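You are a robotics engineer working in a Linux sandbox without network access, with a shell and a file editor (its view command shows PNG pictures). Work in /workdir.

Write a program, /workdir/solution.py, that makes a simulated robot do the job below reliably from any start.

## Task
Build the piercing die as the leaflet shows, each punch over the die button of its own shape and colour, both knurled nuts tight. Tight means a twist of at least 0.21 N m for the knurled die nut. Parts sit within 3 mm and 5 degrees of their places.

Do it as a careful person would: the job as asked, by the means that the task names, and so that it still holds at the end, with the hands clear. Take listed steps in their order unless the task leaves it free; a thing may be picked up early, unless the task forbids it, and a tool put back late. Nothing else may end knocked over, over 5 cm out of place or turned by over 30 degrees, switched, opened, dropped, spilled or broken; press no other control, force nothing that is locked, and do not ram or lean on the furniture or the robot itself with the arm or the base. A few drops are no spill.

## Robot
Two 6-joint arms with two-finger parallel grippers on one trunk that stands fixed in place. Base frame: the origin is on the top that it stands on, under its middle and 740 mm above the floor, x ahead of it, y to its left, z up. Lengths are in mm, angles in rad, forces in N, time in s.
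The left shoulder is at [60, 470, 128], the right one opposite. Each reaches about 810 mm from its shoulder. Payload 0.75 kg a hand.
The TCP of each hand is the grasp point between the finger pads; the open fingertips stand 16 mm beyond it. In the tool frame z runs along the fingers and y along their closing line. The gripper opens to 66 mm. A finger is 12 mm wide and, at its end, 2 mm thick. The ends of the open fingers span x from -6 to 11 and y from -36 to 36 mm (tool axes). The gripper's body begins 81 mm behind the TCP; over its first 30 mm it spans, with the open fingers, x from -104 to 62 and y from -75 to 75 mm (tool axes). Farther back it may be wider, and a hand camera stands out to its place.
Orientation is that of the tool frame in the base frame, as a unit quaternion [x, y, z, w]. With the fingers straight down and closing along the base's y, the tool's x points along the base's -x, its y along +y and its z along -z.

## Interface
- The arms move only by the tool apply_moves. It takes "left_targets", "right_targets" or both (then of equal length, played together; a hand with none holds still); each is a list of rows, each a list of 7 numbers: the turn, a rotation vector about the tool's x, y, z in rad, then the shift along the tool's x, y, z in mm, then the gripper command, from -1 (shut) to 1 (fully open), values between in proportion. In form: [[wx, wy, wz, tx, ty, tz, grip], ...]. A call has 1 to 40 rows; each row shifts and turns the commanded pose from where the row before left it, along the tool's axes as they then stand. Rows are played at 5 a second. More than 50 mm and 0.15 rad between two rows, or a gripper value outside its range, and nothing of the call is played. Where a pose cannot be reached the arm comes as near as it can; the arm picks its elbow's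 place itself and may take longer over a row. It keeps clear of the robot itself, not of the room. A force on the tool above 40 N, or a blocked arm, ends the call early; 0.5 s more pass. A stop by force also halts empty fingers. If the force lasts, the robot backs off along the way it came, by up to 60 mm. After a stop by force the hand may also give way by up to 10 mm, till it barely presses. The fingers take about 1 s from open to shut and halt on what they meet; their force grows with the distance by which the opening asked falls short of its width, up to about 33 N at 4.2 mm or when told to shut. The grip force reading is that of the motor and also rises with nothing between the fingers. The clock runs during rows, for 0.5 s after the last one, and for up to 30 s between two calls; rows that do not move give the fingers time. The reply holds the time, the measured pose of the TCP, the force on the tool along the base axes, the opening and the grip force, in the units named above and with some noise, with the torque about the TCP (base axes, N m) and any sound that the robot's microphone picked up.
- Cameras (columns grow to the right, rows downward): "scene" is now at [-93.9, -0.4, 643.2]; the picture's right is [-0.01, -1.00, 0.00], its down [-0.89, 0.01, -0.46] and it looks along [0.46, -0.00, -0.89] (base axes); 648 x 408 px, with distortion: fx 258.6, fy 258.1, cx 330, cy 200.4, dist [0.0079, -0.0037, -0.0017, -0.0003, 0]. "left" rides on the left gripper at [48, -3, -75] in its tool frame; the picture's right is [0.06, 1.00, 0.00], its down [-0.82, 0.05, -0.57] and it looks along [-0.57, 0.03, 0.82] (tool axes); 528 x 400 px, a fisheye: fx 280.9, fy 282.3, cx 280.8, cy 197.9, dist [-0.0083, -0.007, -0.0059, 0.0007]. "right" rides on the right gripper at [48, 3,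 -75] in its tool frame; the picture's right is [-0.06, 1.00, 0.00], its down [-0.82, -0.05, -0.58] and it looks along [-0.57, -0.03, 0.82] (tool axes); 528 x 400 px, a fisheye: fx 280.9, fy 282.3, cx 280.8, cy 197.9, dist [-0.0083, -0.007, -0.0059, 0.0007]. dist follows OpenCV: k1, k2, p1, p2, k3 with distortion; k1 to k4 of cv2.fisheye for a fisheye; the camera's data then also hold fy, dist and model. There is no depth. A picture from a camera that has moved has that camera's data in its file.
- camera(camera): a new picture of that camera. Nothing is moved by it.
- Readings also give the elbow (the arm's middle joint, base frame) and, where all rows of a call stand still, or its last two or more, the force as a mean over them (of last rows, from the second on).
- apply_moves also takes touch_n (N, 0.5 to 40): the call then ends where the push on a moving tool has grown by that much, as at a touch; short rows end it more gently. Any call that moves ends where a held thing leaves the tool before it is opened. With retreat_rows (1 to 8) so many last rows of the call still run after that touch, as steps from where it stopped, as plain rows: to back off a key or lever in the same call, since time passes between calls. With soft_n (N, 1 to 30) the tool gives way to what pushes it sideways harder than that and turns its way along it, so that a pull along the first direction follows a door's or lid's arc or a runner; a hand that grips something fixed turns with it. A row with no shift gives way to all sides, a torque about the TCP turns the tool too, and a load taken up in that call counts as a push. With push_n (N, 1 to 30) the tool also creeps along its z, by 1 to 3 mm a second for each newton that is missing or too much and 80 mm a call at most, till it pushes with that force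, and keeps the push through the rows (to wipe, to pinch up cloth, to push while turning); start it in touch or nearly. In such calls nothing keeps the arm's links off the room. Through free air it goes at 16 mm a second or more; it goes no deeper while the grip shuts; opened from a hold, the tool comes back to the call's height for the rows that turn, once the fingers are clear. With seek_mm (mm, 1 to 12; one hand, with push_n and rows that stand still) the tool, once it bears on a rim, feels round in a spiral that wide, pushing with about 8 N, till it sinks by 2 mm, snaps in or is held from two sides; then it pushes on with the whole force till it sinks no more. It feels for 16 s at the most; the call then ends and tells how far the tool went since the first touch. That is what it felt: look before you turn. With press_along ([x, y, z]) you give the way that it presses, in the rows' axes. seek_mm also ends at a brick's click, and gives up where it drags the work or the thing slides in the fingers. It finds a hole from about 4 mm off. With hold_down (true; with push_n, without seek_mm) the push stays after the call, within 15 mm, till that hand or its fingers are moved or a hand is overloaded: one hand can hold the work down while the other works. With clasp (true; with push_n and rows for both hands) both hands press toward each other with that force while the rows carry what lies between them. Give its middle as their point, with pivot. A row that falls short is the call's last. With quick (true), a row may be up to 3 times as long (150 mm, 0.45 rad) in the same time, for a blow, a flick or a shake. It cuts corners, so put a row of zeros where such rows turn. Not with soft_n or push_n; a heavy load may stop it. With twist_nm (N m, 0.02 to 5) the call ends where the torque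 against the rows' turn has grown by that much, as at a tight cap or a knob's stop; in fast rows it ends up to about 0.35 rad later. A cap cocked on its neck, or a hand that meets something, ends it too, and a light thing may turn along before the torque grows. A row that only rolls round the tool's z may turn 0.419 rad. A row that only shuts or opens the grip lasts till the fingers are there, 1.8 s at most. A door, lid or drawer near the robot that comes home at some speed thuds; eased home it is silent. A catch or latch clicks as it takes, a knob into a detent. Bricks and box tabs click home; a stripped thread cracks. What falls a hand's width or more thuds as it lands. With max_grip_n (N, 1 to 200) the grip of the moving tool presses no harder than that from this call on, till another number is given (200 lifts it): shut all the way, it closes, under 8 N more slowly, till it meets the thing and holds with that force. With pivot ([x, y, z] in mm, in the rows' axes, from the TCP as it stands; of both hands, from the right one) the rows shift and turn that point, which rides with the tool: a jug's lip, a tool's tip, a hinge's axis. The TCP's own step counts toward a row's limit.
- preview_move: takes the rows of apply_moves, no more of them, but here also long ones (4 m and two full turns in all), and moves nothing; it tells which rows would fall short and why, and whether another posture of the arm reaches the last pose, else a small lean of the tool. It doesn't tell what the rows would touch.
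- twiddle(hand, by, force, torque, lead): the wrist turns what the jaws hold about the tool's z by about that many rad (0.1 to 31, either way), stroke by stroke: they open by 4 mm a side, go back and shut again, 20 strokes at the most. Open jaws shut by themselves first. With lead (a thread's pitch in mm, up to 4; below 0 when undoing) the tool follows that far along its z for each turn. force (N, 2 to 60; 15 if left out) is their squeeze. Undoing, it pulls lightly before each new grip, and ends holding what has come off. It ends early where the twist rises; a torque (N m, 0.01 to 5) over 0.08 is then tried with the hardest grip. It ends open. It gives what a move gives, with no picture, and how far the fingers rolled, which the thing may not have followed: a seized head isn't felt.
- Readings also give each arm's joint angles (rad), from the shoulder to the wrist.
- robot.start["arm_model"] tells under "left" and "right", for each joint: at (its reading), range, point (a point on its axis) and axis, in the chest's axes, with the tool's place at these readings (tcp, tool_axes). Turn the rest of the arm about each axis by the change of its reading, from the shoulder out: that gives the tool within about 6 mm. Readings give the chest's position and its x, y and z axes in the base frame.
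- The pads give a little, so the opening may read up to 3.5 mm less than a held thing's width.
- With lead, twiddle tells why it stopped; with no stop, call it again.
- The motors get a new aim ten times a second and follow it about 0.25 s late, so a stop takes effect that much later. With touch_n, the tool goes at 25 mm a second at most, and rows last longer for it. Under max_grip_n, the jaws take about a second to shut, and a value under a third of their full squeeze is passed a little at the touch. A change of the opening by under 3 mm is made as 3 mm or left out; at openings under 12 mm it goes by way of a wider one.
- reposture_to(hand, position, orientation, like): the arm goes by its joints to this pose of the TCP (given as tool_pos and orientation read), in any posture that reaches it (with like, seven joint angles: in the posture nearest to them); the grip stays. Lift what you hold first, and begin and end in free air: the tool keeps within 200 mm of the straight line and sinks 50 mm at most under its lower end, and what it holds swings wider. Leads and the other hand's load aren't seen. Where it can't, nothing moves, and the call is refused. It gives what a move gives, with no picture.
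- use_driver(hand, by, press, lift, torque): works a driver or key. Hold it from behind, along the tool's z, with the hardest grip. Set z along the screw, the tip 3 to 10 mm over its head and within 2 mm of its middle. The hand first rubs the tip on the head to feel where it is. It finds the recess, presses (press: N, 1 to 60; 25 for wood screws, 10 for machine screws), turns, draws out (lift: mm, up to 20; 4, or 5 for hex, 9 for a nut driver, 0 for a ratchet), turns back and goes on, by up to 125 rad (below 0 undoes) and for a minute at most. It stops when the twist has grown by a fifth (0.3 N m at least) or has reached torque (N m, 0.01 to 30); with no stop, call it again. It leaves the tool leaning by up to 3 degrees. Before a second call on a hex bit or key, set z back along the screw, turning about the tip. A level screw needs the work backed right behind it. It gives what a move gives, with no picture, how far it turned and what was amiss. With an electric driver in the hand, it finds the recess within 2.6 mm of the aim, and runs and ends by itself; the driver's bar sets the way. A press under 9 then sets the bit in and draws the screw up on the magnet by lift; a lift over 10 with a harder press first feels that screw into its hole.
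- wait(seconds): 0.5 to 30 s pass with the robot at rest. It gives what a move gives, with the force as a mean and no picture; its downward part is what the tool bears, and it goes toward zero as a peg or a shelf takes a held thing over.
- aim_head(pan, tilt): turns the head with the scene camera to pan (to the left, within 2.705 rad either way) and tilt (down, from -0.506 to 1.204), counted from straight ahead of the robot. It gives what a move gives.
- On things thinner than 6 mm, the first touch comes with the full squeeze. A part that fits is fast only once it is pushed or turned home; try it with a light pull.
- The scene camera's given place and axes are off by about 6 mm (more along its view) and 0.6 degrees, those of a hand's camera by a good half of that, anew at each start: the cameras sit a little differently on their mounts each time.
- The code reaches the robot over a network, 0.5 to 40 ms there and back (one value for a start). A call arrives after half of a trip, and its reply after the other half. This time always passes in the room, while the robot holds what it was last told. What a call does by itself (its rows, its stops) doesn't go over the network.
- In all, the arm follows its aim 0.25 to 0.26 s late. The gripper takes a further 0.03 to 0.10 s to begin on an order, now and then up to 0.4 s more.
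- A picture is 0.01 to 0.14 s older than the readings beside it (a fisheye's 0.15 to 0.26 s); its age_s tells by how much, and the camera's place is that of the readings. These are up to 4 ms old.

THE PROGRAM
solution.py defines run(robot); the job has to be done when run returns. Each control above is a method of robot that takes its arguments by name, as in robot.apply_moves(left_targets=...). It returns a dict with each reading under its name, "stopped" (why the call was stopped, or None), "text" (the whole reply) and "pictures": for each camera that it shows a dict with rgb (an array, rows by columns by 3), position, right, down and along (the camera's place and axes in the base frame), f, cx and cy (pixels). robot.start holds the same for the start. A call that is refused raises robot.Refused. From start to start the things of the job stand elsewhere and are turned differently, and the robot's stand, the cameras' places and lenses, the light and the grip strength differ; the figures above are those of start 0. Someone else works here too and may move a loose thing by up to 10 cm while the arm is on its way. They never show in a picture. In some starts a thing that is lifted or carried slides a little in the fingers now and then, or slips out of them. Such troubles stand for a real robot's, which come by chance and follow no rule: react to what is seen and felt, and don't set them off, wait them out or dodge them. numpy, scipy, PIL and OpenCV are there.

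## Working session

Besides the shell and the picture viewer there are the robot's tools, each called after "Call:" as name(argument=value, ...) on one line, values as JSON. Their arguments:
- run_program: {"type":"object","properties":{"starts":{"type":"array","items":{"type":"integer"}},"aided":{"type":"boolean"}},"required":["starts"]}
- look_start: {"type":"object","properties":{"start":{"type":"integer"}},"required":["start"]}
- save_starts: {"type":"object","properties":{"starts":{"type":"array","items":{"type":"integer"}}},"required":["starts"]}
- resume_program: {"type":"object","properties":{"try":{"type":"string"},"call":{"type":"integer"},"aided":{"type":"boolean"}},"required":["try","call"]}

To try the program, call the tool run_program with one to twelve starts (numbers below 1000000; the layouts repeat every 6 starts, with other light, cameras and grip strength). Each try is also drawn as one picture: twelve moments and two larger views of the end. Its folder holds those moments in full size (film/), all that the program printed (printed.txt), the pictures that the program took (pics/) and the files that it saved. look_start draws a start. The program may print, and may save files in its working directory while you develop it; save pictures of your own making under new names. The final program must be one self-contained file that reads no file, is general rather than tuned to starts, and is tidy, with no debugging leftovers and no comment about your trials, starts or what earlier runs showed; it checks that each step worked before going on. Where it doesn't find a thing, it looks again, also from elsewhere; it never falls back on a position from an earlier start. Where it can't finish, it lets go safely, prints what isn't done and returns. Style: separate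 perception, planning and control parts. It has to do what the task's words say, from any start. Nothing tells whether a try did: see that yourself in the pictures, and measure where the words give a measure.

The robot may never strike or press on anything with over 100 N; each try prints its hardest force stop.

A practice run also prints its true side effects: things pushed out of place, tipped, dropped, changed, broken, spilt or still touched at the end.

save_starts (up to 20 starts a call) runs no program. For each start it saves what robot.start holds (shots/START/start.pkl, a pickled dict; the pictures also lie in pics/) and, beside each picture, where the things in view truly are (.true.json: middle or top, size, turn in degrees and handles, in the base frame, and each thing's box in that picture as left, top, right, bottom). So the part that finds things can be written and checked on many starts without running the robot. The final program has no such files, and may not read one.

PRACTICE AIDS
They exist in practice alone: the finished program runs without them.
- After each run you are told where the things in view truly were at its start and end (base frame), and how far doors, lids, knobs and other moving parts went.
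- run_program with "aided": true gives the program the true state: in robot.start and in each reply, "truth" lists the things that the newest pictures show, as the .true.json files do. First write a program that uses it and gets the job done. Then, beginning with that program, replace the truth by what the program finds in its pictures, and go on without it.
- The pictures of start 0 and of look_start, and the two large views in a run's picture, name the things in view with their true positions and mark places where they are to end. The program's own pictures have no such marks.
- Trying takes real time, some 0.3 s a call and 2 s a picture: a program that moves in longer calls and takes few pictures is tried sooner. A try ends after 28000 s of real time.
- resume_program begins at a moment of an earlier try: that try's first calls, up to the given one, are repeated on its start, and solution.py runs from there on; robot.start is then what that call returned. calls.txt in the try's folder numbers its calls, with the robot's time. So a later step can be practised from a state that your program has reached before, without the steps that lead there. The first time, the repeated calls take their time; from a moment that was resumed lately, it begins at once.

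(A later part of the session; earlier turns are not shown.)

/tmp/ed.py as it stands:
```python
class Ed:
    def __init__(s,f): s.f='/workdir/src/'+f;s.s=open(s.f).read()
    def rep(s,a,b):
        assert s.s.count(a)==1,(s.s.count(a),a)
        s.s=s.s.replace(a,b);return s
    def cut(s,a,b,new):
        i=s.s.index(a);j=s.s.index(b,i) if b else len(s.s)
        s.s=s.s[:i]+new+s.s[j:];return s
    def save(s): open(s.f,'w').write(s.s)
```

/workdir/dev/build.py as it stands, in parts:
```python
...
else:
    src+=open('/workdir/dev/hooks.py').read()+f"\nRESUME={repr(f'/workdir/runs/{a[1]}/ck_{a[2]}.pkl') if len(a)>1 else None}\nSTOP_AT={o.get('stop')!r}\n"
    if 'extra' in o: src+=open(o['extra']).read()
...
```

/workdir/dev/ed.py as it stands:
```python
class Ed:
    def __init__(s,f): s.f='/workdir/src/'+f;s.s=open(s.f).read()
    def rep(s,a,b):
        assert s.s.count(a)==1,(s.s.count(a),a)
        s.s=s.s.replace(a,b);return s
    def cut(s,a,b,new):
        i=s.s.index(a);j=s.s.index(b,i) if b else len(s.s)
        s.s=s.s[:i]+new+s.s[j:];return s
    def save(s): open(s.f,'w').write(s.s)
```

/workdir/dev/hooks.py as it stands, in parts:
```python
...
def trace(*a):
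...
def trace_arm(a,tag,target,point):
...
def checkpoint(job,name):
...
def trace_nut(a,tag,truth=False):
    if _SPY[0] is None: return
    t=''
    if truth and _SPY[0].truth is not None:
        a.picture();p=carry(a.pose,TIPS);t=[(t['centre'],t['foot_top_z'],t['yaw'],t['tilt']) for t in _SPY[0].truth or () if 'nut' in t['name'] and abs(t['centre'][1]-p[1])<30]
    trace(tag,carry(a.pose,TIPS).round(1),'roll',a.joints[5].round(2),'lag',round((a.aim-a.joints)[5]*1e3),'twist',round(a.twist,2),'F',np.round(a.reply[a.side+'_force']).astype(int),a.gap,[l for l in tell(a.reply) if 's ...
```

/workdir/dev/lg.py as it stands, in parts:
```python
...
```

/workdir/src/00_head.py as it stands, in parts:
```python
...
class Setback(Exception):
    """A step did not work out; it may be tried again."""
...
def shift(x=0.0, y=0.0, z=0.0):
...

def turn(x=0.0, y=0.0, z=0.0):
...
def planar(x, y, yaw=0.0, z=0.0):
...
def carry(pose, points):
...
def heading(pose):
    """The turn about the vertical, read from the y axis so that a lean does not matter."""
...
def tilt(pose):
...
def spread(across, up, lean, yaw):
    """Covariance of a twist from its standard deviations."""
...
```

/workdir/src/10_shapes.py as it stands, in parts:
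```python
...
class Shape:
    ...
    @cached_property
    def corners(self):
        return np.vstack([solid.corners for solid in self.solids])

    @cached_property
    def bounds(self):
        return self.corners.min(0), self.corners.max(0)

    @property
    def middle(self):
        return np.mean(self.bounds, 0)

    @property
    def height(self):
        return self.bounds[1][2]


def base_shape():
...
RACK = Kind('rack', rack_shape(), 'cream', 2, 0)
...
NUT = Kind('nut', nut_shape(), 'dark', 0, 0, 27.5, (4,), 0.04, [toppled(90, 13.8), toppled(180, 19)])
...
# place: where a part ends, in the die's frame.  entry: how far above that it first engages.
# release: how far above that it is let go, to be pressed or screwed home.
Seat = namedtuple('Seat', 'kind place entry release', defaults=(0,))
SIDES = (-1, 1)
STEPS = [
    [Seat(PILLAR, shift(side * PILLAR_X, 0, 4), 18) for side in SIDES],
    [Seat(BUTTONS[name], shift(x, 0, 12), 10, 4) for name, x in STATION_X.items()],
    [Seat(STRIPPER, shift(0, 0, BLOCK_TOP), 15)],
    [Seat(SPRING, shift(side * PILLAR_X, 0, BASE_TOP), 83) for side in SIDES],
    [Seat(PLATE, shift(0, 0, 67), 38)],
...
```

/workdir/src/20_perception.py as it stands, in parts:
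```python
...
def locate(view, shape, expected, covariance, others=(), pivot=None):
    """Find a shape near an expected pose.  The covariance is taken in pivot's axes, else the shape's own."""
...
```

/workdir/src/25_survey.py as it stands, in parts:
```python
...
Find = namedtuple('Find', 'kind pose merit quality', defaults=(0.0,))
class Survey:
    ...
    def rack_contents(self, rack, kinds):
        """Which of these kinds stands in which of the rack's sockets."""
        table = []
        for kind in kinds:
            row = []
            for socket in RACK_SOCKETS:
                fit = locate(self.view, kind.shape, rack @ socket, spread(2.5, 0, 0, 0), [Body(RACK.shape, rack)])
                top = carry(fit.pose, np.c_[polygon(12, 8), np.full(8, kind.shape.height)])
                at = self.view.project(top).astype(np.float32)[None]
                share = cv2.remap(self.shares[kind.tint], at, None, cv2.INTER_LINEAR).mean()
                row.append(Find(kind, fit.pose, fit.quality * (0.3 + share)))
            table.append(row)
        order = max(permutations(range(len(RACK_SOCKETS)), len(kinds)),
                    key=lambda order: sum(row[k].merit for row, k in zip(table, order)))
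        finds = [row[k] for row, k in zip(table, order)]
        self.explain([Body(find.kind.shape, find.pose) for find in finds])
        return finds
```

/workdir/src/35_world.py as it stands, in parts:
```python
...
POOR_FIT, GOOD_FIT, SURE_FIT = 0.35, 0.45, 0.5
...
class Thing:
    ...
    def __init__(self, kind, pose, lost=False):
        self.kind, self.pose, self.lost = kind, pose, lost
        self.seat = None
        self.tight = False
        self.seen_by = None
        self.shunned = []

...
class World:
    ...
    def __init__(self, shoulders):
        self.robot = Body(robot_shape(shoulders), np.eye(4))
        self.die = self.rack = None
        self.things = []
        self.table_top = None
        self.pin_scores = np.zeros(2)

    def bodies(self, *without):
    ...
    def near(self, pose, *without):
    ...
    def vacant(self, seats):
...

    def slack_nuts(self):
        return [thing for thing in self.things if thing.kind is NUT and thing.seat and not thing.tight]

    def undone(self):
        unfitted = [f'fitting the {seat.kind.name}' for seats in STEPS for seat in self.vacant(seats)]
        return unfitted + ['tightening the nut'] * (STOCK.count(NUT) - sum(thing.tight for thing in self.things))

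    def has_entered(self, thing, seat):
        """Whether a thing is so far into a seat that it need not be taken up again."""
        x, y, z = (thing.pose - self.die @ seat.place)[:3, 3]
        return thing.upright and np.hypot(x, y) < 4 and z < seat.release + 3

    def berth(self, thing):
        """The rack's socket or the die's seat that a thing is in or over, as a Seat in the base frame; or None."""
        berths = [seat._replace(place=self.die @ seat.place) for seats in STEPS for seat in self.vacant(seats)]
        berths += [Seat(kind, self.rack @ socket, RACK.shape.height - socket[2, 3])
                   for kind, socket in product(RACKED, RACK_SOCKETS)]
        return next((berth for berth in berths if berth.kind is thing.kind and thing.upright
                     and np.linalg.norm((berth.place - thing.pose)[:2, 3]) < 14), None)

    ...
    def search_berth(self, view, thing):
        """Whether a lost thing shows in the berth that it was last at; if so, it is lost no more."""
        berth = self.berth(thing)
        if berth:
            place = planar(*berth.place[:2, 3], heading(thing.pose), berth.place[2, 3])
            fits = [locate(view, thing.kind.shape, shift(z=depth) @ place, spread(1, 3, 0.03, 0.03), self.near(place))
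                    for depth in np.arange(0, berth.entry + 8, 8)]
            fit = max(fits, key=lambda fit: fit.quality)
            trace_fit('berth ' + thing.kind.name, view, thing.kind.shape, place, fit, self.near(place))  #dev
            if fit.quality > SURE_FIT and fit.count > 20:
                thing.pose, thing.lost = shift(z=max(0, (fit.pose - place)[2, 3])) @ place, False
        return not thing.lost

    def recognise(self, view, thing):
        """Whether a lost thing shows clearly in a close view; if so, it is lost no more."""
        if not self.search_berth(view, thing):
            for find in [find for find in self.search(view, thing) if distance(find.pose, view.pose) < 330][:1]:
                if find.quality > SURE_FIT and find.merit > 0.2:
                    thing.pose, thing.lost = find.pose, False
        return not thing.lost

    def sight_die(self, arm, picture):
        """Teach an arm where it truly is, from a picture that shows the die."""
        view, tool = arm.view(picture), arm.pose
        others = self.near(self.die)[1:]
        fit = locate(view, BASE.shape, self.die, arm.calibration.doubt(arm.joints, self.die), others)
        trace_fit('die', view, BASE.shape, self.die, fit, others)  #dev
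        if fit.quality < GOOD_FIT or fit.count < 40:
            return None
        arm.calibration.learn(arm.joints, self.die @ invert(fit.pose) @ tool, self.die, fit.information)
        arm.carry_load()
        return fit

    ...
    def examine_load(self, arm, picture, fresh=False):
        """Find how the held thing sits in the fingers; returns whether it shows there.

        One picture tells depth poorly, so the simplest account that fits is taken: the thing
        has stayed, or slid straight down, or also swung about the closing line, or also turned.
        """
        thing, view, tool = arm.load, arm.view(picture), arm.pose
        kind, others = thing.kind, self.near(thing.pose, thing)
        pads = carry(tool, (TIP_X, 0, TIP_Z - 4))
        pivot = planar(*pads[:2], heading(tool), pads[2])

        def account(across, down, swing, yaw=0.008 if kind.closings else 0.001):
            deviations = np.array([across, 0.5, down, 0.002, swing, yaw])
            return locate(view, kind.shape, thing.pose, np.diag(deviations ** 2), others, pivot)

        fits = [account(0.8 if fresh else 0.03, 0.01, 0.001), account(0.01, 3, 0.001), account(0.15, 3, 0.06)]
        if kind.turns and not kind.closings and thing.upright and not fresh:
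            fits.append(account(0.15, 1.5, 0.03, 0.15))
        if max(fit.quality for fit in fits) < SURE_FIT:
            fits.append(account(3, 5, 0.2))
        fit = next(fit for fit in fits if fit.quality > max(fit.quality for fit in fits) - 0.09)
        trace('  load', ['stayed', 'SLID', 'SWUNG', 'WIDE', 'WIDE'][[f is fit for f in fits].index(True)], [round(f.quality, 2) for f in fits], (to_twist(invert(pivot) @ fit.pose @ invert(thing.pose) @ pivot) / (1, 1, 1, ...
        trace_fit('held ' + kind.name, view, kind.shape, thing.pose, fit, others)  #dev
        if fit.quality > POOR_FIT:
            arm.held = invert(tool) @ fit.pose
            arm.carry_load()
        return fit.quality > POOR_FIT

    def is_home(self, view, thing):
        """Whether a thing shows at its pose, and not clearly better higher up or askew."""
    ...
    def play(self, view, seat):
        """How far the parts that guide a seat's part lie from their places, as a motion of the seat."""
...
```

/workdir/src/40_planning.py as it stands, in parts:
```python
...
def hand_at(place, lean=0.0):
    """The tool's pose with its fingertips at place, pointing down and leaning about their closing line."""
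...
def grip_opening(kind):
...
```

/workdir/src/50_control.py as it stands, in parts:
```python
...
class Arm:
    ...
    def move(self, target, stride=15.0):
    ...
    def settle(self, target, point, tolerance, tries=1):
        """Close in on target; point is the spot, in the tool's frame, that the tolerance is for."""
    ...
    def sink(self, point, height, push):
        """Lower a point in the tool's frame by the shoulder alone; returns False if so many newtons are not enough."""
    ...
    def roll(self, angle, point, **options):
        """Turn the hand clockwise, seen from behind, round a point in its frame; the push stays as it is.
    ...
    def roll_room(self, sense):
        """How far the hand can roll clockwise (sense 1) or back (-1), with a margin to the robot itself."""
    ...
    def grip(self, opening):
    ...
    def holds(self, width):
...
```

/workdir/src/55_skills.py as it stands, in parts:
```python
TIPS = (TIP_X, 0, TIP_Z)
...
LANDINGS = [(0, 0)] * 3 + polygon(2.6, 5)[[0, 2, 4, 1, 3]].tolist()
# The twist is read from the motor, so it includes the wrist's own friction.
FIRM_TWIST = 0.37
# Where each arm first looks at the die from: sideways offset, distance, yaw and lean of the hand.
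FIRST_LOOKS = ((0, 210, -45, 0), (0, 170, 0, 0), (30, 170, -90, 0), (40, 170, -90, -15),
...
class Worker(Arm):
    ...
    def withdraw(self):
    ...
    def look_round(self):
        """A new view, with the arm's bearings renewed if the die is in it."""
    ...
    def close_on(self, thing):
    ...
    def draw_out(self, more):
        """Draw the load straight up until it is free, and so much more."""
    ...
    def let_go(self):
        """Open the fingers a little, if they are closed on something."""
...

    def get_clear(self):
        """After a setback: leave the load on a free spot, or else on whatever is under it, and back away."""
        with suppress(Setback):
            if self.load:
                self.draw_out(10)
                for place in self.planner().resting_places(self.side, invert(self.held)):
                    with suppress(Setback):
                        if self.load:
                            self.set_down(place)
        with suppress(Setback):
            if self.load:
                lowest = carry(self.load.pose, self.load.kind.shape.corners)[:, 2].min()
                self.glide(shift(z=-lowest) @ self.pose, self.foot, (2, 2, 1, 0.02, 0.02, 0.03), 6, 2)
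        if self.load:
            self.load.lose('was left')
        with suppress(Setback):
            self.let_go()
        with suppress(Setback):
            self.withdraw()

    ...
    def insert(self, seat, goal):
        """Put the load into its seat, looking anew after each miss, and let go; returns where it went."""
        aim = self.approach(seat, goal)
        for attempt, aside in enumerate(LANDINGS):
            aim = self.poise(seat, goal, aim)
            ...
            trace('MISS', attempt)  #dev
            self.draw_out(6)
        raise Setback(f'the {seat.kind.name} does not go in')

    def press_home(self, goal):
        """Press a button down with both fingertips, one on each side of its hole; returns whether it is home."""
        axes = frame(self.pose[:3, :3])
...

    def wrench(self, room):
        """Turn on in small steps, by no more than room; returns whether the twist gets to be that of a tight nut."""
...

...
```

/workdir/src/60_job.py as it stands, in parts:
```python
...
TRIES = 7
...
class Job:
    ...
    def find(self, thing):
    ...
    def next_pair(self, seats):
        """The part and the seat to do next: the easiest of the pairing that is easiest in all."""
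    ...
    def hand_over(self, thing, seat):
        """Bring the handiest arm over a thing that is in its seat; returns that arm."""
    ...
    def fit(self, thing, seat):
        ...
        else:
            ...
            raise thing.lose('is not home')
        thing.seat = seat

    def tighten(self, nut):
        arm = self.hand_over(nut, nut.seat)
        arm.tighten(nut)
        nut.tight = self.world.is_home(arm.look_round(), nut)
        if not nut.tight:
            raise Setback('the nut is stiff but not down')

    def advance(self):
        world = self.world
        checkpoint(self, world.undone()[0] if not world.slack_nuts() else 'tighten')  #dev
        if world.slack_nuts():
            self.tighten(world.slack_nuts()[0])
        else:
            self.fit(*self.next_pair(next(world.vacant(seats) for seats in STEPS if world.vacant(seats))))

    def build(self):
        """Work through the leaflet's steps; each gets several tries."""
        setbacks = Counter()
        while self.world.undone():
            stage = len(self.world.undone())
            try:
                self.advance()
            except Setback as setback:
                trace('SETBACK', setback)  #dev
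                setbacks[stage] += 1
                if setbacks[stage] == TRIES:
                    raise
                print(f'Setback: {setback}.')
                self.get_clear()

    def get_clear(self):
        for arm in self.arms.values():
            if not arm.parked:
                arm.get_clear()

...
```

```bash
cd /workdir && cat > /tmp/e1.py <<'EOF'
import sys;sys.path.insert(0,'/workdir/dev')
from ed import Ed
e=Ed('10_shapes.py')
e.rep("""# release: how far above that it is let go, to be pressed or screwed home.
Seat = namedtuple('Seat', 'kind place entry release', defaults=(0,))""",
"""# release: how far above that it is let go, to be pressed or screwed home.  doubt: how well the place is known.
Seat = namedtuple('Seat', 'kind place entry release doubt', defaults=(0, 1))""")
e.rep("""    @property
    def tall(self):
        return self.tips[0] > 20
""","""    @property
    def tall(self):
        return self.tips[0] > 20

    @property
    def keyed(self):
        \"\"\"Whether it is round where it is held, yet fits only when turned the right way.\"\"\"
        return bool(self.turns) and not self.closings
""")
e.s=e.s.rstrip('\n')+"""

# Twists are read from the wrist's motor, so they include its own friction.
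STIFF_TWIST, LEAST_TWIST, SNUG_TWIST, FIRM_TWIST = 0.3, 0.33, 0.36, 0.43
# The nuts are done up in turn, so that the shoe stays level: which one, how hard, and how far back again.
Tightening = namedtuple('Tightening', 'seat twist ease')
TIGHTENINGS = [Tightening(STEPS[-1][0], SNUG_TWIST, 3.5), *(Tightening(STEPS[-1][k], FIRM_TWIST, 0) for k in (1, 0, 1))]
"""
e.save()

e=Ed('25_survey.py')
e.rep("row.append(Find(kind, fit.pose, fit.quality * (0.3 + share)))","row.append(Find(kind, rack @ socket, fit.quality * (0.3 + share)))")
e.save()

e=Ed('35_world.py')
e.rep("        self.tight = False\n","")
e.rep("""        self.things = []
        self.table_top = None
""","""        self.things = []
        self.tightenings = list(TIGHTENINGS)
        self.table_top = None
""")
e.cut("    def slack_nuts(self):","    def has_entered","""    def undone(self):
        unfitted = [f'fitting the {seat.kind.name}' for seats in STEPS for seat in self.vacant(seats)]
        return unfitted + ['tightening the nuts'] * bool(self.tightenings)

""")
e.rep("Seat(kind, self.rack @ socket, RACK.shape.height - socket[2, 3])","Seat(kind, self.rack @ socket, RACK.shape.height - socket[2, 3], doubt=4)")
e.rep("""            fits = [locate(view, thing.kind.shape, shift(z=depth) @ place, spread(1, 3, 0.03, 0.03), self.near(place))
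                    for depth in np.arange(0, berth.entry + 8, 8)]""","""            doubt, others = spread(berth.doubt, 3, 0.03, 0.03), self.near(place)
            fits = [locate(view, thing.kind.shape, shift(z=depth) @ place, doubt, others)
                    for depth in np.arange(0, berth.entry + 8, 8)]""")
e.rep("""                thing.pose, thing.lost = shift(z=max(0, (fit.pose - place)[2, 3])) @ place, False""",
"""                x, y, z = carry(fit.pose, thing.kind.shape.middle) - carry(place, thing.kind.shape.middle)
                thing.pose, thing.lost = shift(x, y, max(0, z)) @ place, False""")
e.rep("""                if find.quality > SURE_FIT and find.merit > 0.2:
                    thing.pose, thing.lost = find.pose, False
""","""                if find.quality > SURE_FIT and find.merit > 0.2:
                    self.take_find(thing, find.pose)
""")
e.rep("""    def sight_die(self, arm, picture):""","""    def take_find(self, thing, pose):
        \"\"\"Count a lost thing as found at pose.  How a standing punch is turned hardly shows, so that is kept.\"\"\"
        if thing.kind.keyed and thing.upright and tilt(pose) < 0.3:
            pose = planar(*pose[:2, 3], heading(thing.pose))
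        thing.pose, thing.lost = pose, False
        berth = self.berth(thing)
        if berth:
            thing.pose = shift(z=(berth.place - pose)[2, 3]) @ pose

    def sight_die(self, arm, picture):""")
e.rep("if kind.turns and not kind.closings and thing.upright and not fresh:","if kind.keyed and thing.upright and not fresh:")
e.save()

e=Ed('55_skills.py')
e.rep("""# The twist is read from the motor, so it includes the wrist's own friction.
FIRM_TWIST = 0.37
""","")
e.rep("""            self.draw_out(6)
        raise Setback(f'the {seat.kind.name} does not go in')""","""            self.draw_out(6)
        if seat.kind.keyed:
            # A keyed shank looks much the same an eighth of a turn on, so that is tried next.
            self.held = self.held @ turn(z=np.pi / 4)
        raise Setback(f'the {seat.kind.name} does not go in')""")
e.cut("    def wrench(self, room):",None,'''    def grip_nut(self, nut, rolled, rise=0.0):
        """Take a new grip on a nut on its stud, with the hand rolled so far."""
        self.let_go()
        self.roll(rolled - self.rolled, TIPS)
        self.settle(self.round_nut(nut, rise), TIPS, (0.7, 0.7, 1.2, 0.02, 0.02, 0.03), 5)
        trace_arm(self, 'round nut', self.round_nut(nut, rise), TIPS)  #dev
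        self.close_on(nut)

    def round_nut(self, nut, rise):
        return hand_at(planar(*nut.pose[:2, 3], heading(self.pose), nut.pose[2, 3] + 10 + rise))

    def wind(self, end, wanted, twists):
        """Roll on toward end, the slower the stiffer it goes; returns whether the twist has got to be the wanted one.

        Fingers that slip can't give that much, so somewhat less is asked the longer the nut has been stiff.
        """
        step, track = 0.06, [(self.rolled, carry(self.pose, TIPS))]
        while end - self.rolled > 0.06 and len(track) < 80:
            stop = self.roll(min(step, end - self.rolled), TIPS)
            trace_nut(self, 'wind', self.twist > STIFF_TWIST and len(track) % 4 == 1)  #dev
            track.append((self.rolled, carry(self.pose, TIPS)))
            walked = max(np.linalg.norm(track[-1][1] - tips) for rolled, tips in track if self.rolled - rolled < 0.5)
            if stop or walked > 3 or not self.holds(NUT.width):
                trace('WALKED', stop, walked)  #dev
                break
            twists.append(self.twist)
            bar = max(LEAST_TWIST, wanted - 0.004 * sum(twist > STIFF_TWIST for twist in twists))
            if sum(twist > bar for twist in twists[-6:]) >= 2:
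                return True
            step = np.clip((bar + 0.05 - self.twist) / 1.2, 0.04, 0.35)
        return False

    def tighten(self, nut, twist, ease):
        """Run a nut down its stud, stroke by stroke, until it takes that twist; then turn it back by ease."""
        nut.pose = self.world.play(self.look_round(), nut.seat) @ self.world.die @ nut.seat.place
        self.grip(grip_opening(NUT))
        self.settle(self.round_nut(nut, 24), TIPS, (1.2, 1.2, 4, 0.02, 0.02, 0.03), 2)
        self.move(self.round_nut(nut, 2), 6)
        first, last = self.rolled - self.roll_room(-1), self.rolled + self.roll_room(1)
        trace('stroke', first, last)  #dev
        if last - first < 0.7:
            raise Setback('there is no room to turn the nut')
        twists = []
        for _ in range(int(70 / (last - first)) + 6):
            self.grip_nut(nut, first)
            self.sink(TIPS, self.height(TIPS) - 2, 3)
            firm = self.wind(last, twist, twists)
            trace_nut(self, 'turned', True)  #dev
            if firm:
                break
        else:
            raise Setback('the nut does not get tight')
        strokes = int(np.ceil(ease / (last - first)))
        for _ in range(strokes):
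            self.grip_nut(nut, last)
            self.roll(-ease / strokes, TIPS)
            trace_nut(self, 'eased', True)  #dev
        self.let_go()
        self.withdraw()
''')
e.save()

e=Ed('60_job.py')
e.cut("        thing.seat = seat\n","    def get_clear(self):",'''        thing.seat = seat
        self.world.tightenings = list(TIGHTENINGS)

    def tighten(self, seat, twist, ease):
        nut = next(thing for thing in self.world.things if thing.seat is seat)
        arm = self.hand_over(nut, seat)
        arm.tighten(nut, twist, ease)
        if not self.world.is_home(arm.look_round(), nut):
            raise Setback('the nut is stiff but not down')

    def advance(self):
        world = self.world
        checkpoint(self, world.undone()[0])  #dev
        seats = next((world.vacant(seats) for seats in STEPS if world.vacant(seats)), None)
        if seats:
            self.fit(*self.next_pair(seats))
        else:
            self.tighten(*world.tightenings[0])
            del world.tightenings[0]

    def build(self):
        """Work through the leaflet's steps; each gets several tries."""
        setbacks = Counter()
        while self.world.undone():
            stage = len(self.world.undone()), len(self.world.tightenings)
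            try:
                self.advance()
            except Setback as setback:
                trace('SETBACK', setback)  #dev
                setbacks[stage] += 1
                if setbacks[stage] == TRIES:
                    raise
                print(f'Setback: {setback}.')
                self.get_clear()

''')
e.save()
EOF
python3 /tmp/e1.py && python3 - <<'EOF'
import re
p='/workdir/dev/hooks.py';s=open(p).read()
s=s.replace("t=[(t['centre'],t['foot_top_z'],t['yaw'],t['tilt']) for t in _SPY[0].truth or () if 'nut' in t['name'] and abs(t['centre'][1]-p[1])<30]",
"t=[(t['name'][-4:],t['centre'],t['foot_top_z'],t['yaw'],t['tilt']) for t in _SPY[0].truth or () if 'nut' in t['name'] and abs(t['centre'][1]-p[1])<30 or 'shoe' in t['name']]")
open(p,'w').write(s)
EOF
python3 dev/build.py dev && grep -n "tight\b" src/*.py
```

```text
src/40_planning.py:185:        tight = sum(cost for margin, cost in ((4, 3), (7, 1), (12, 0.4)) if self.chart.shortfall(points, margin) > 0)
src/40_planning.py:187:        return (tight + (slant / (20 * DEG)) ** 2 + (max(0, calibration.kinematics.stretch(clear) - 0.86) / 0.06) ** 2
src/55_skills.py:380:            raise Setback('the nut does not get tight')
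src/60_job.py:195:        print('Not done: ' + ', '.join(undone) + '.' if undone else 'The die is built and both nuts are tight.')
```

```bash
cd /workdir && cat > /tmp/e2.py <<'EOF'
import sys;sys.path.insert(0,'/workdir/dev')
from ed import Ed
e=Ed('55_skills.py')
e.rep("def grip_nut(self, nut, rolled, rise=0.0):","def grip_nut(self, nut, rolled):")
e.rep("self.settle(self.round_nut(nut, rise), TIPS, (0.7","self.settle(self.round_nut(nut), TIPS, (0.7")
e.rep("'round nut', self.round_nut(nut, rise), TIPS)","'round nut', self.round_nut(nut), TIPS)")
e.rep("def round_nut(self, nut, rise):","def round_nut(self, nut, rise=0.0):")
e.save()
EOF
python3 /tmp/e2.py && python3 dev/build.py dev && nproc && cat dev/t_plan.py | head -40; ls dev
```

```text
2
import sys;sys.path.insert(0,'/workdir/dev')
from lib import *
class R:
    class Refused(Exception):pass
for n in map(int,sys.argv[1].split(',')):
    r=R();r.start=pickle.load(open(f'/workdir/shots/{n}/start.pkl','rb'));job=Job(r);W=job.world;W.survey(View(r.start['pictures']['scene']))
    if (n%6<2)!=(heading(W.die)>0):W.die=W.die@turn(z=np.pi)
    print('start',n,show(W.die))
    for a in job.arms.values():a.calibration.centre=W.die;a.joints=posture(a.calibration,planar(300,380*a.sign,0,260)@DOWN)
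    for seats in STEPS:
        left=list(seats)
        while left:
            t=time.time();thing,seat=job.next_pair(left);left=[s for s in left if s is not seat];out=''
            for _ in range(3):
                leg=job.leg_for(thing,seat)
                if not leg: out+=' NO PLAN';break
                T=thing.pose@leg.hold;G=leg.goal@leg.hold;a=job.arms[leg.side]
                ch=Chart(W.bodies(thing));pts=np.vstack([hand_points(30),load_points(thing.kind,invert(leg.hold))])
                rt=next(routes(a.calibration,shift(z=20+W.depth_of(thing))@T,shift(z=seat.entry+20)@G,ch,pts),None)
                out+=f' | {leg.side[0]} {leg.cost:.1f} at {show(thing.pose)[:2].round()} yaw {heading(T)/DEG:.0f}->{heading(G)/DEG:.0f} lean {180-tilt(T)/DEG:.0f} route {rt and len(rt)}'+('' if leg.final else f' RELAY')
                thing.pose=leg.goal
                if leg.final:break
            thing.seat=seat;thing.pose=W.die@seat.place
            print(f'  {thing.kind.name[:9]:9s} {time.time()-t:.0f}s'+out)
__pycache__
b004.pkl
build.py
bundle.py
cal1.py
cal2.py
cal_005_start0.pkl
cal_005_start4.pkl
die.pkl
ed.py
fit0.py
fits.py
fits2.py
geo0.py
hooks.py
index.pkl
index.py
kin0.py
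land.py
last.py
lg.py
lib.py
meas1.py
meas2.py
meas3.py
mont.py
p_creep.py
plotD.py
probe.py
regD.py
shapefit.py
stiff.py
stiff2.py
t_cal.py
t_col.py
t_load.py
t_parts.py
t_plan.py
t_pole.py
t_search.py
t_slip.py
t_sur.py
t_yaw.py
t_yaw2.py
t_yaw3.py
v004.pkl
v_sur.py
x_creep.py
x_retighten.py
xp.py
```

Call:
run_program(starts=[10,11], aided=true)

```text
start 10: the program ran to its end; ended at 2286 s after 1984 calls; force stops 0; side effects: none; picture: runs/021_start10/film.png
truly, at the start (base frame, mm): die pillar middle [230.0, 405.0, 56.0], turned -90.0 degrees; die pillar middle [230.0, 367.0, 56.0], turned -90.0 degrees; round die button middle [176.0, 248.0, 10.0], turned -72.0 degrees; diamond die button middle [164.0, 198.0, 10.0], turned -67.0 degrees; cross die button middle [145.0, 313.0, 10.0], turned -93.0 degrees; bronze stripper middle [29.0, 299.0, 5.0], turned -118.0 degrees; pillar spring middle [51.0, 151.0, 23.0], turned -59.0 degrees; pillar spring middle [-8.0, 120.0, 23.0], turned -60.0 degrees; punch plate middle [113.0, -222.0, 23.0], turned -80.0 degrees; round piercing punch middle [230.0, 285.0, 30.0], turned -90.0 degrees; diamond piercing punch middle [230.0, 243.0, 30.0], turned -90.0 degrees; cross piercing punch middle [230.0, 327.0, 30.0], turned -90.0 degrees; top shoe middle [229.0, -262.0, 17.0], turned -80.0 degrees; knurled die nut middle [-7.0, -90.0, 10.0], turned 103.0 degrees; knurled die nut middle [-26.0, -172.0, 10.0], turned 68.0 degrees; leaflet middle [461.0, 158.0, 133.0], turned -100.0 degrees
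truly, at the end (base frame, mm): die pillar middle [160.0, -34.0, 55.0], turned 93.0 degrees; die pillar middle [160.0, 136.0, 55.0], turned -87.0 degrees; bronze stripper middle [160.0, 50.0, 40.0], turned -90.0 degrees; pillar spring middle [160.0, -35.0, 45.0], turned -44.0 degrees; pillar spring middle [160.0, 136.0, 45.0], turned 106.0 degrees; punch plate middle [160.0, 51.0, 90.0], turned -90.0 degrees; top shoe middle [160.0, 51.0, 105.0], turned -90.0 degrees; knurled die nut middle [160.0, 109.0, 111.0], turned -96.0 degrees; knurled die nut middle [160.0, -7.0, 110.0], turned -29.0 degrees; leaflet middle [461.0, 158.0, 133.0], turned -100.0 degrees; screw carton middle [545.0, 510.0, 30.0], turned -85.0 degrees
Setback: the stripper has slid too far in the fingers.
The die is built and both nuts are tight.
END 1984 3579s

start 11: the program ran to its end; ended at 1479 s after 1355 calls; force stops 0; side effects: none; picture: runs/021_start11/film.png
truly, at the start (base frame, mm): die pillar middle [230.0, 305.0, 56.0], turned -90.0 degrees; die pillar middle [230.0, 267.0, 56.0], turned -90.0 degrees; round die button middle [130.0, 223.0, 10.0], turned -88.0 degrees; diamond die button middle [165.0, 109.0, 10.0], turned -118.0 degrees; cross die button middle [172.0, 165.0, 10.0], turned -122.0 degrees; bronze stripper middle [34.0, 195.0, 5.0], turned -76.0 degrees; pillar spring middle [77.0, 63.0, 23.0], turned -88.0 degrees; pillar spring middle [44.0, -78.0, 23.0], turned -71.0 degrees; punch plate middle [147.0, -305.0, 23.0], turned -75.0 degrees; round piercing punch middle [230.0, 185.0, 30.0], turned -90.0 degrees; diamond piercing punch middle [230.0, 143.0, 30.0], turned -90.0 degrees; cross piercing punch middle [230.0, 227.0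, 30.0], turned -90.0 degrees; top shoe middle [270.0, -261.0, 17.0], turned -104.0 degrees; knurled die nut middle [24.0, -179.0, 10.0], turned 85.0 degrees; knurled die nut middle [29.0, -316.0, 10.0], turned 109.0 degrees; leaflet middle [472.0, -13.0, 133.0], turned -85.0 degrees
truly, at the end (base frame, mm): die pillar middle [160.0, -135.0, 55.0], turned -119.0 degrees; die pillar middle [160.0, 35.0, 55.0], turned -88.0 degrees; bronze stripper middle [160.0, -50.0, 40.0], turned -90.0 degrees; pillar spring middle [160.0, 35.0, 45.0], turned -163.0 degrees; pillar spring middle [160.0, -135.0, 45.0], turned -71.0 degrees; punch plate middle [159.0, -50.0, 90.0], turned -90.0 degrees; round piercing punch middle [160.0, -16.0, 64.0], turned -120.0 degrees; diamond piercing punch middle [160.0, -50.0, 64.0], turned -90.0 degrees; cross piercing punch middle [159.0, -84.0, 64.0], turned -90.0 degrees; top shoe middle [159.0, -50.0, 106.0], turned -90.0 degrees; knurled die nut middle [159.0, -108.0, 118.0], turned -28.0 degrees; knurled die nut middle [29.0, -316.0, 10.0], turned 109.0 degrees; screw carton middle [545.0, 410.0, 30.0], turned -85.0 degrees; leaflet middle [472.0, -13.0, 133.0], turned -85.0 degrees
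Setback: the nut cannot be taken to its place from where it seems to be.
Setback: the nut cannot be taken to its place from where it seems to be.
Setback: the nut cannot be taken to its place from where it seems to be.
Setback: the nut cannot be taken to its place from where it seems to be.
Setback: the nut cannot be taken to its place from where it seems to be.
Setback: the nut cannot be taken to its place from where it seems to be.
Giving up: the nut cannot be taken to its place from where it seems to be.
Not done: fitting the nut, tightening the nuts.
END 1355 1523s
```

```bash
cd /workdir; python3 dev/lg.py 021_start11 1200 1400 | cut -c1-230 | awk 'NR<=70'; grep CHECKPOINT runs/021_start10/log.txt
```

```text
1210 grasp [-0.61 -0.45 -0.13] [0.2 0.5 -0.2] lead [1 -16 1 15 4 0] F [-2 9 -9] 
1212 gap 27.0 
1245 lined [0.21 0.56 1.87] [0 1 0] lead [1 9 -3 4 2 2] F [2 6 4] 
1248 sunk [0.36 0.29 -3.53] [-0.8 1.2 -0.1] lead [1 16 -3 5 2 2] F [-3 -6 -1] 
1250 caught [170.1 -105.2 113] roll 1.57 lag 10 twist 0.07 F [-3 -10 0] 26.7 
1254 TRUTH knurled die nut [159.0, -108.0, 118.0] [108.0, 127.0] -28.0 0 
1254 CHECKPOINT fitting the nut robot 1406s real 1460s 
1255 leg nut right final 1.3 [44.7 -308.1 20 0 0 60] 
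1260 preview right hand would fall short: row 6 (row 6: the arm would meet the robot's body; short by 7.0 mm and 0.0 rad; another posture of the arm reaches the last pose) 
1261 preview right hand would fall short: row 16, 17 (row 16: the arm would meet the robot's body; short by 21.0 mm and 0.0 rad; another posture of the arm reaches the last pose) 
1262 preview right hand would fall short: row 18 (row 18: the arm would meet the robot's body; short by 8.0 mm and 0.0 rad; another posture of the arm reaches the last pose) 
1263 preview right hand would fall short: row 8 (row 8: the arm would meet the robot's body; short by 8.0 mm and 0.0 rad; another posture of the arm reaches the last pose) 
1264 preview right hand would fall short: row 15 (row 15: the arm would meet the robot's body; short by 9.0 mm and 0.0 rad; no clear posture reaches the last pose from here; it does with the tool turned by [-0.122 
1265 preview right hand would fall short: row 13 (row 13: the arm would meet the robot's body; short by 10.0 mm and 0.0 rad; no clear posture reaches the last pose from here; it does with the tool turned by [0.017 
1266 preview right hand would fall short: row 9, 10, 11 (row 9: the arm would meet the robot's body; short by 7.0 mm and 0.0 rad; no clear posture reaches the last pose from here; it does with the tool turned by [
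1267 preview right hand would fall short: row 20, 21, 22 (row 20: the arm would meet the robot's body; short by 10.0 mm and 0.0 rad; no clear posture reaches the last pose from here; it does with the tool turned b 
1267 SETBACK the nut cannot be taken to its place from where it seems to be 
1270 CHECKPOINT fitting the nut robot 1419s real 1471s 
1273 search nut [40 -314 9] t0 m0.37 q0.79; [42 -313 9] t180 m0.26 q0.61; [38 -316 14] t90 m0.20 q0.49; [421 281 10] t180 m0.20 q0.65; 
1274 preview right hand would fall short: row 12 (row 12: the arm would meet the robot's body; short by 6.0 mm and 0.0 rad; another posture of the arm reaches the last pose) 
1275 preview right hand would fall short: row 22, 23, 24 (row 22: the arm would meet the robot's body; short by 3.0 mm and 0.0 rad; another posture of the arm reaches the last pose) 
1276 preview right hand would fall short: row 21 (row 21: the arm would meet the robot's body; short by 10.0 mm and 0.0 rad; another posture of the arm reaches the last pose) 
1277 preview right hand would fall short: row 14 (row 14: the arm would meet the robot's body; short by 8.0 mm and 0.0 rad; no clear posture reaches the last pose from here; it does with the tool turned by [-0.052 
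1278 preview right hand would fall short: row 19 (row 19: the arm would meet the robot's body; short by 10.0 mm and 0.0 rad; no clear posture reaches the last pose from here; it does with the tool turned by [-0.17 
1279 preview right hand would fall short: row 19 (row 19: the arm would meet the robot's body; short by 10.0 mm and 0.0 rad; no clear posture reaches the last pose from here; it does with the tool turned by [-0.12 
1280 preview right hand would fall short: row 12, 13, 14 (row 12: the arm would meet the robot's body; short by 7.0 mm and 0.0 rad; no clear posture reaches the last pose from here; it does with the tool turned by 
1281 preview right hand would fall short: row 27, 28, 29 (row 27: the arm would meet the robot's body; short by 12.0 mm and 0.0 rad; no clear posture reaches the last pose from here; it does with the tool turned b 
1281 SETBACK the nut cannot be taken to its place from where it seems to be 
1284 CHECKPOINT fitting the nut robot 1428s real 1480s 
1287 search nut [40 -314 9] t0 m0.41 q0.78; [44 -311 9] t180 m0.27 q0.58; [423 282 9] t0 m0.19 q0.50; [38 -315 14] t90 m0.19 q0.43; 
1288 preview right hand would fall short: row 15 (row 15: the arm would meet the robot's body; short by 5.0 mm and 0.0 rad; another posture of the arm reaches the last pose) 
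1289 preview right hand would fall short: row 22, 23 (row 22: the arm would meet the robot's body; short by 24.0 mm and 0.0 rad; another posture of the arm reaches the last pose) 
1290 preview right hand would fall short: row 20 (row 20: the arm would meet the robot's body; short by 10.0 mm and 0.0 rad; another posture of the arm reaches the last pose) 
1291 preview right hand would fall short: row 17 (row 17: the arm would meet the robot's body; short by 9.0 mm and 0.0 rad; another posture of the arm reaches the last pose) 
1292 preview right hand would fall short: row 17 (row 17: the arm would meet the robot's body; short by 10.0 mm and 0.0 rad; no clear posture reaches the last pose from here; it does with the tool turned by [0.017 
1293 preview right hand would fall short: row 18 (row 18: the arm would meet the robot's body; short by 10.0 mm and 0.0 rad; no clear posture reaches the last pose from here; it does with the tool turned by [-0.12 
1294 preview right hand would fall short: row 10, 11, 12 (row 10: the arm would meet the robot's body; short by 7.0 mm and 0.0 rad; no clear posture reaches the last pose from here; it does with the tool turned by 
1295 preview right hand would fall short: row 26, 27, 28 (row 26: the arm would meet the robot's body; short by 9.0 mm and 0.0 rad; no clear posture reaches the last pose from here; it does with the tool turned by 
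1295 SETBACK the nut cannot be taken to its place from where it seems to be 
1298 CHECKPOINT fitting the nut robot 1437s real 1488s 
1301 search nut [41 -314 9] t0 m0.37 q0.75; [44 -311 10] t180 m0.24 q0.55; [419 278 10] t180 m0.21 q0.62; [422 274 10] t0 m0.19 q0.51; 
1302 preview right hand would fall short: row 15 (row 15: the arm would meet the robot's body; short by 5.0 mm and 0.0 rad; another posture of the arm reaches the last pose) 
1303 preview right hand would fall short: row 20, 21, 22 (row 20: the arm would meet the robot's body; short by 3.0 mm and 0.0 rad; another posture of the arm reaches the last pose) 
1304 preview right hand would fall short: row 20 (row 20: the arm would meet the robot's body; short by 10.0 mm and 0.0 rad; another posture of the arm reaches the last pose) 
1305 preview right hand would fall short: row 17 (row 17: the arm would meet the robot's body; short by 9.0 mm and 0.0 rad; another posture of the arm reaches the last pose) 
1306 preview right hand would fall short: row 17 (row 17: the arm would meet the robot's body; short by 10.0 mm and 0.0 rad; no clear posture reaches the last pose from here; it does with the tool turned by [-0.17 
1307 preview right hand would fall short: row 20 (row 20: the arm would meet the robot's body; short by 10.0 mm and 0.0 rad; no clear posture reaches the last pose from here; it does with the tool turned by [-0.12 
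1308 preview right hand would fall short: row 10, 11, 12 (row 10: the arm would meet the robot's body; short by 7.0 mm and 0.0 rad; another posture of the arm reaches the last pose) 
1308 SETBACK the nut cannot be taken to its place from where it seems to be 
1311 CHECKPOINT fitting the nut robot 1446s real 1496s 
1314 search nut [40 -314 9] t0 m0.41 q0.80; [42 -313 9] t180 m0.28 q0.63; [38 -316 14] t90 m0.20 q0.46; [423 286 9] t0 m0.18 q0.52; 
1315 preview right hand would fall short: row 15 (row 15: the arm would meet the robot's body; short by 4.0 mm and 0.0 rad; another posture of the arm reaches the last pose) 
1316 preview right hand would fall short: row 21, 22 (row 21: the arm would meet the robot's body; short by 22.0 mm and 0.0 rad; another posture of the arm reaches the last pose) 
1317 preview right hand would fall short: row 20 (row 20: the arm would meet the robot's body; short by 10.0 mm and 0.0 rad; another posture of the arm reaches the last pose) 
1318 preview right hand would fall short: row 17 (row 17: the arm would meet the robot's body; short by 9.0 mm and 0.0 rad; another posture of the arm reaches the last pose) 
1319 preview right hand would fall short: row 17 (row 17: the arm would meet the robot's body; short by 10.0 mm and 0.0 rad; no clear posture reaches the last pose from here; it does with the tool turned by [0.017 
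1320 preview right hand would fall short: row 18 (row 18: the arm would meet the robot's body; short by 10.0 mm and 0.0 rad; no clear posture reaches the last pose from here; it does with the tool turned by [-0.12 
1321 preview right hand would fall short: row 10, 11, 12 (row 10: the arm would meet the robot's body; short by 7.0 mm and 0.0 rad; another posture of the arm reaches the last pose) 
1322 preview right hand would fall short: row 26, 27, 28 (row 26: the arm would meet the robot's body; short by 9.0 mm and 0.0 rad; no clear posture reaches the last pose from here; it does with the tool turned by 
1322 SETBACK the nut cannot be taken to its place from where it seems to be 
1325 CHECKPOINT fitting the nut robot 1454s real 1504s 
1328 search nut [40 -314 9] t0 m0.38 q0.77; [42 -313 9] t180 m0.26 q0.61; [38 -316 14] t90 m0.20 q0.49; [419 281 9] t0 m0.20 q0.52; 
1329 preview right hand would fall short: row 15 (row 15: the arm would meet the robot's body; short by 5.0 mm and 0.0 rad; another posture of the arm reaches the last pose) 
1330 preview right hand would fall short: row 20, 21, 22 (row 20: the arm would meet the robot's body; short by 3.0 mm and 0.0 rad; another posture of the arm reaches the last pose) 
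1331 preview right hand would fall short: row 20 (row 20: the arm would meet the robot's body; short by 10.0 mm and 0.0 rad; another posture of the arm reaches the last pose) 
1332 preview right hand would fall short: row 17 (row 17: the arm would meet the robot's body; short by 9.0 mm and 0.0 rad; another posture of the arm reaches the last pose) 
1333 preview right hand would fall short: row 17 (row 17: the arm would meet the robot's body; short by 10.0 mm and 0.0 rad; no clear posture reaches the last pose from here; it does with the tool turned by [-0.17 
1334 preview right hand would fall short: row 18 (row 18: the arm would meet the robot's body; short by 10.0 mm and 0.0 rad; no clear posture reaches the last pose from here; it does with the tool turned by [-0.12 
1335 preview right hand would fall short: row 10, 11, 12 (row 10: the arm would meet the robot's body; short by 7.0 mm and 0.0 rad; another posture of the arm reaches the last pose) 
1336 preview right hand would fall short: row 26, 27, 28 (row 26: the arm would meet the robot's body; short by 10.0 mm and 0.0 rad; no clear posture reaches the last pose from here; it does with the tool turned b 
61 CHECKPOINT fitting the pillar robot 79s real 64s
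180 CHECKPOINT fitting the pillar robot 211s real 195s
292 CHECKPOINT fitting the round button robot 345s real 323s
366 CHECKPOINT fitting the diamond button robot 429s real 393s
459 CHECKPOINT fitting the cross button robot 531s real 487s
544 CHECKPOINT fitting the stripper robot 623s real 568s
589 CHECKPOINT fitting the stripper robot 686s real 621s
648 CHECKPOINT fitting the spring robot 748s real 683s
729 CHECKPOINT fitting the spring robot 841s real 771s
809 CHECKPOINT fitting the punch plate robot 924s real 847s
873 CHECKPOINT fitting the round punch robot 998s real 931s
942 CHECKPOINT fitting the diamond punch robot 1071s real 1023s
1021 CHECKPOINT fitting the cross punch robot 1151s real 1122s
1101 CHECKPOINT fitting the top shoe robot 1234s real 1222s
1220 CHECKPOINT fitting the nut robot 1357s real 1462s
1285 CHECKPOINT fitting the nut robot 1442s real 1577s
1372 CHECKPOINT tightening the nuts robot 1558s real 1697s
1656 CHECKPOINT tightening the nuts robot 1885s real 2499s
1911 CHECKPOINT tightening the nuts robot 2193s real 3475s
1948 CHECKPOINT tightening the nuts robot 2235s real 3529s
```

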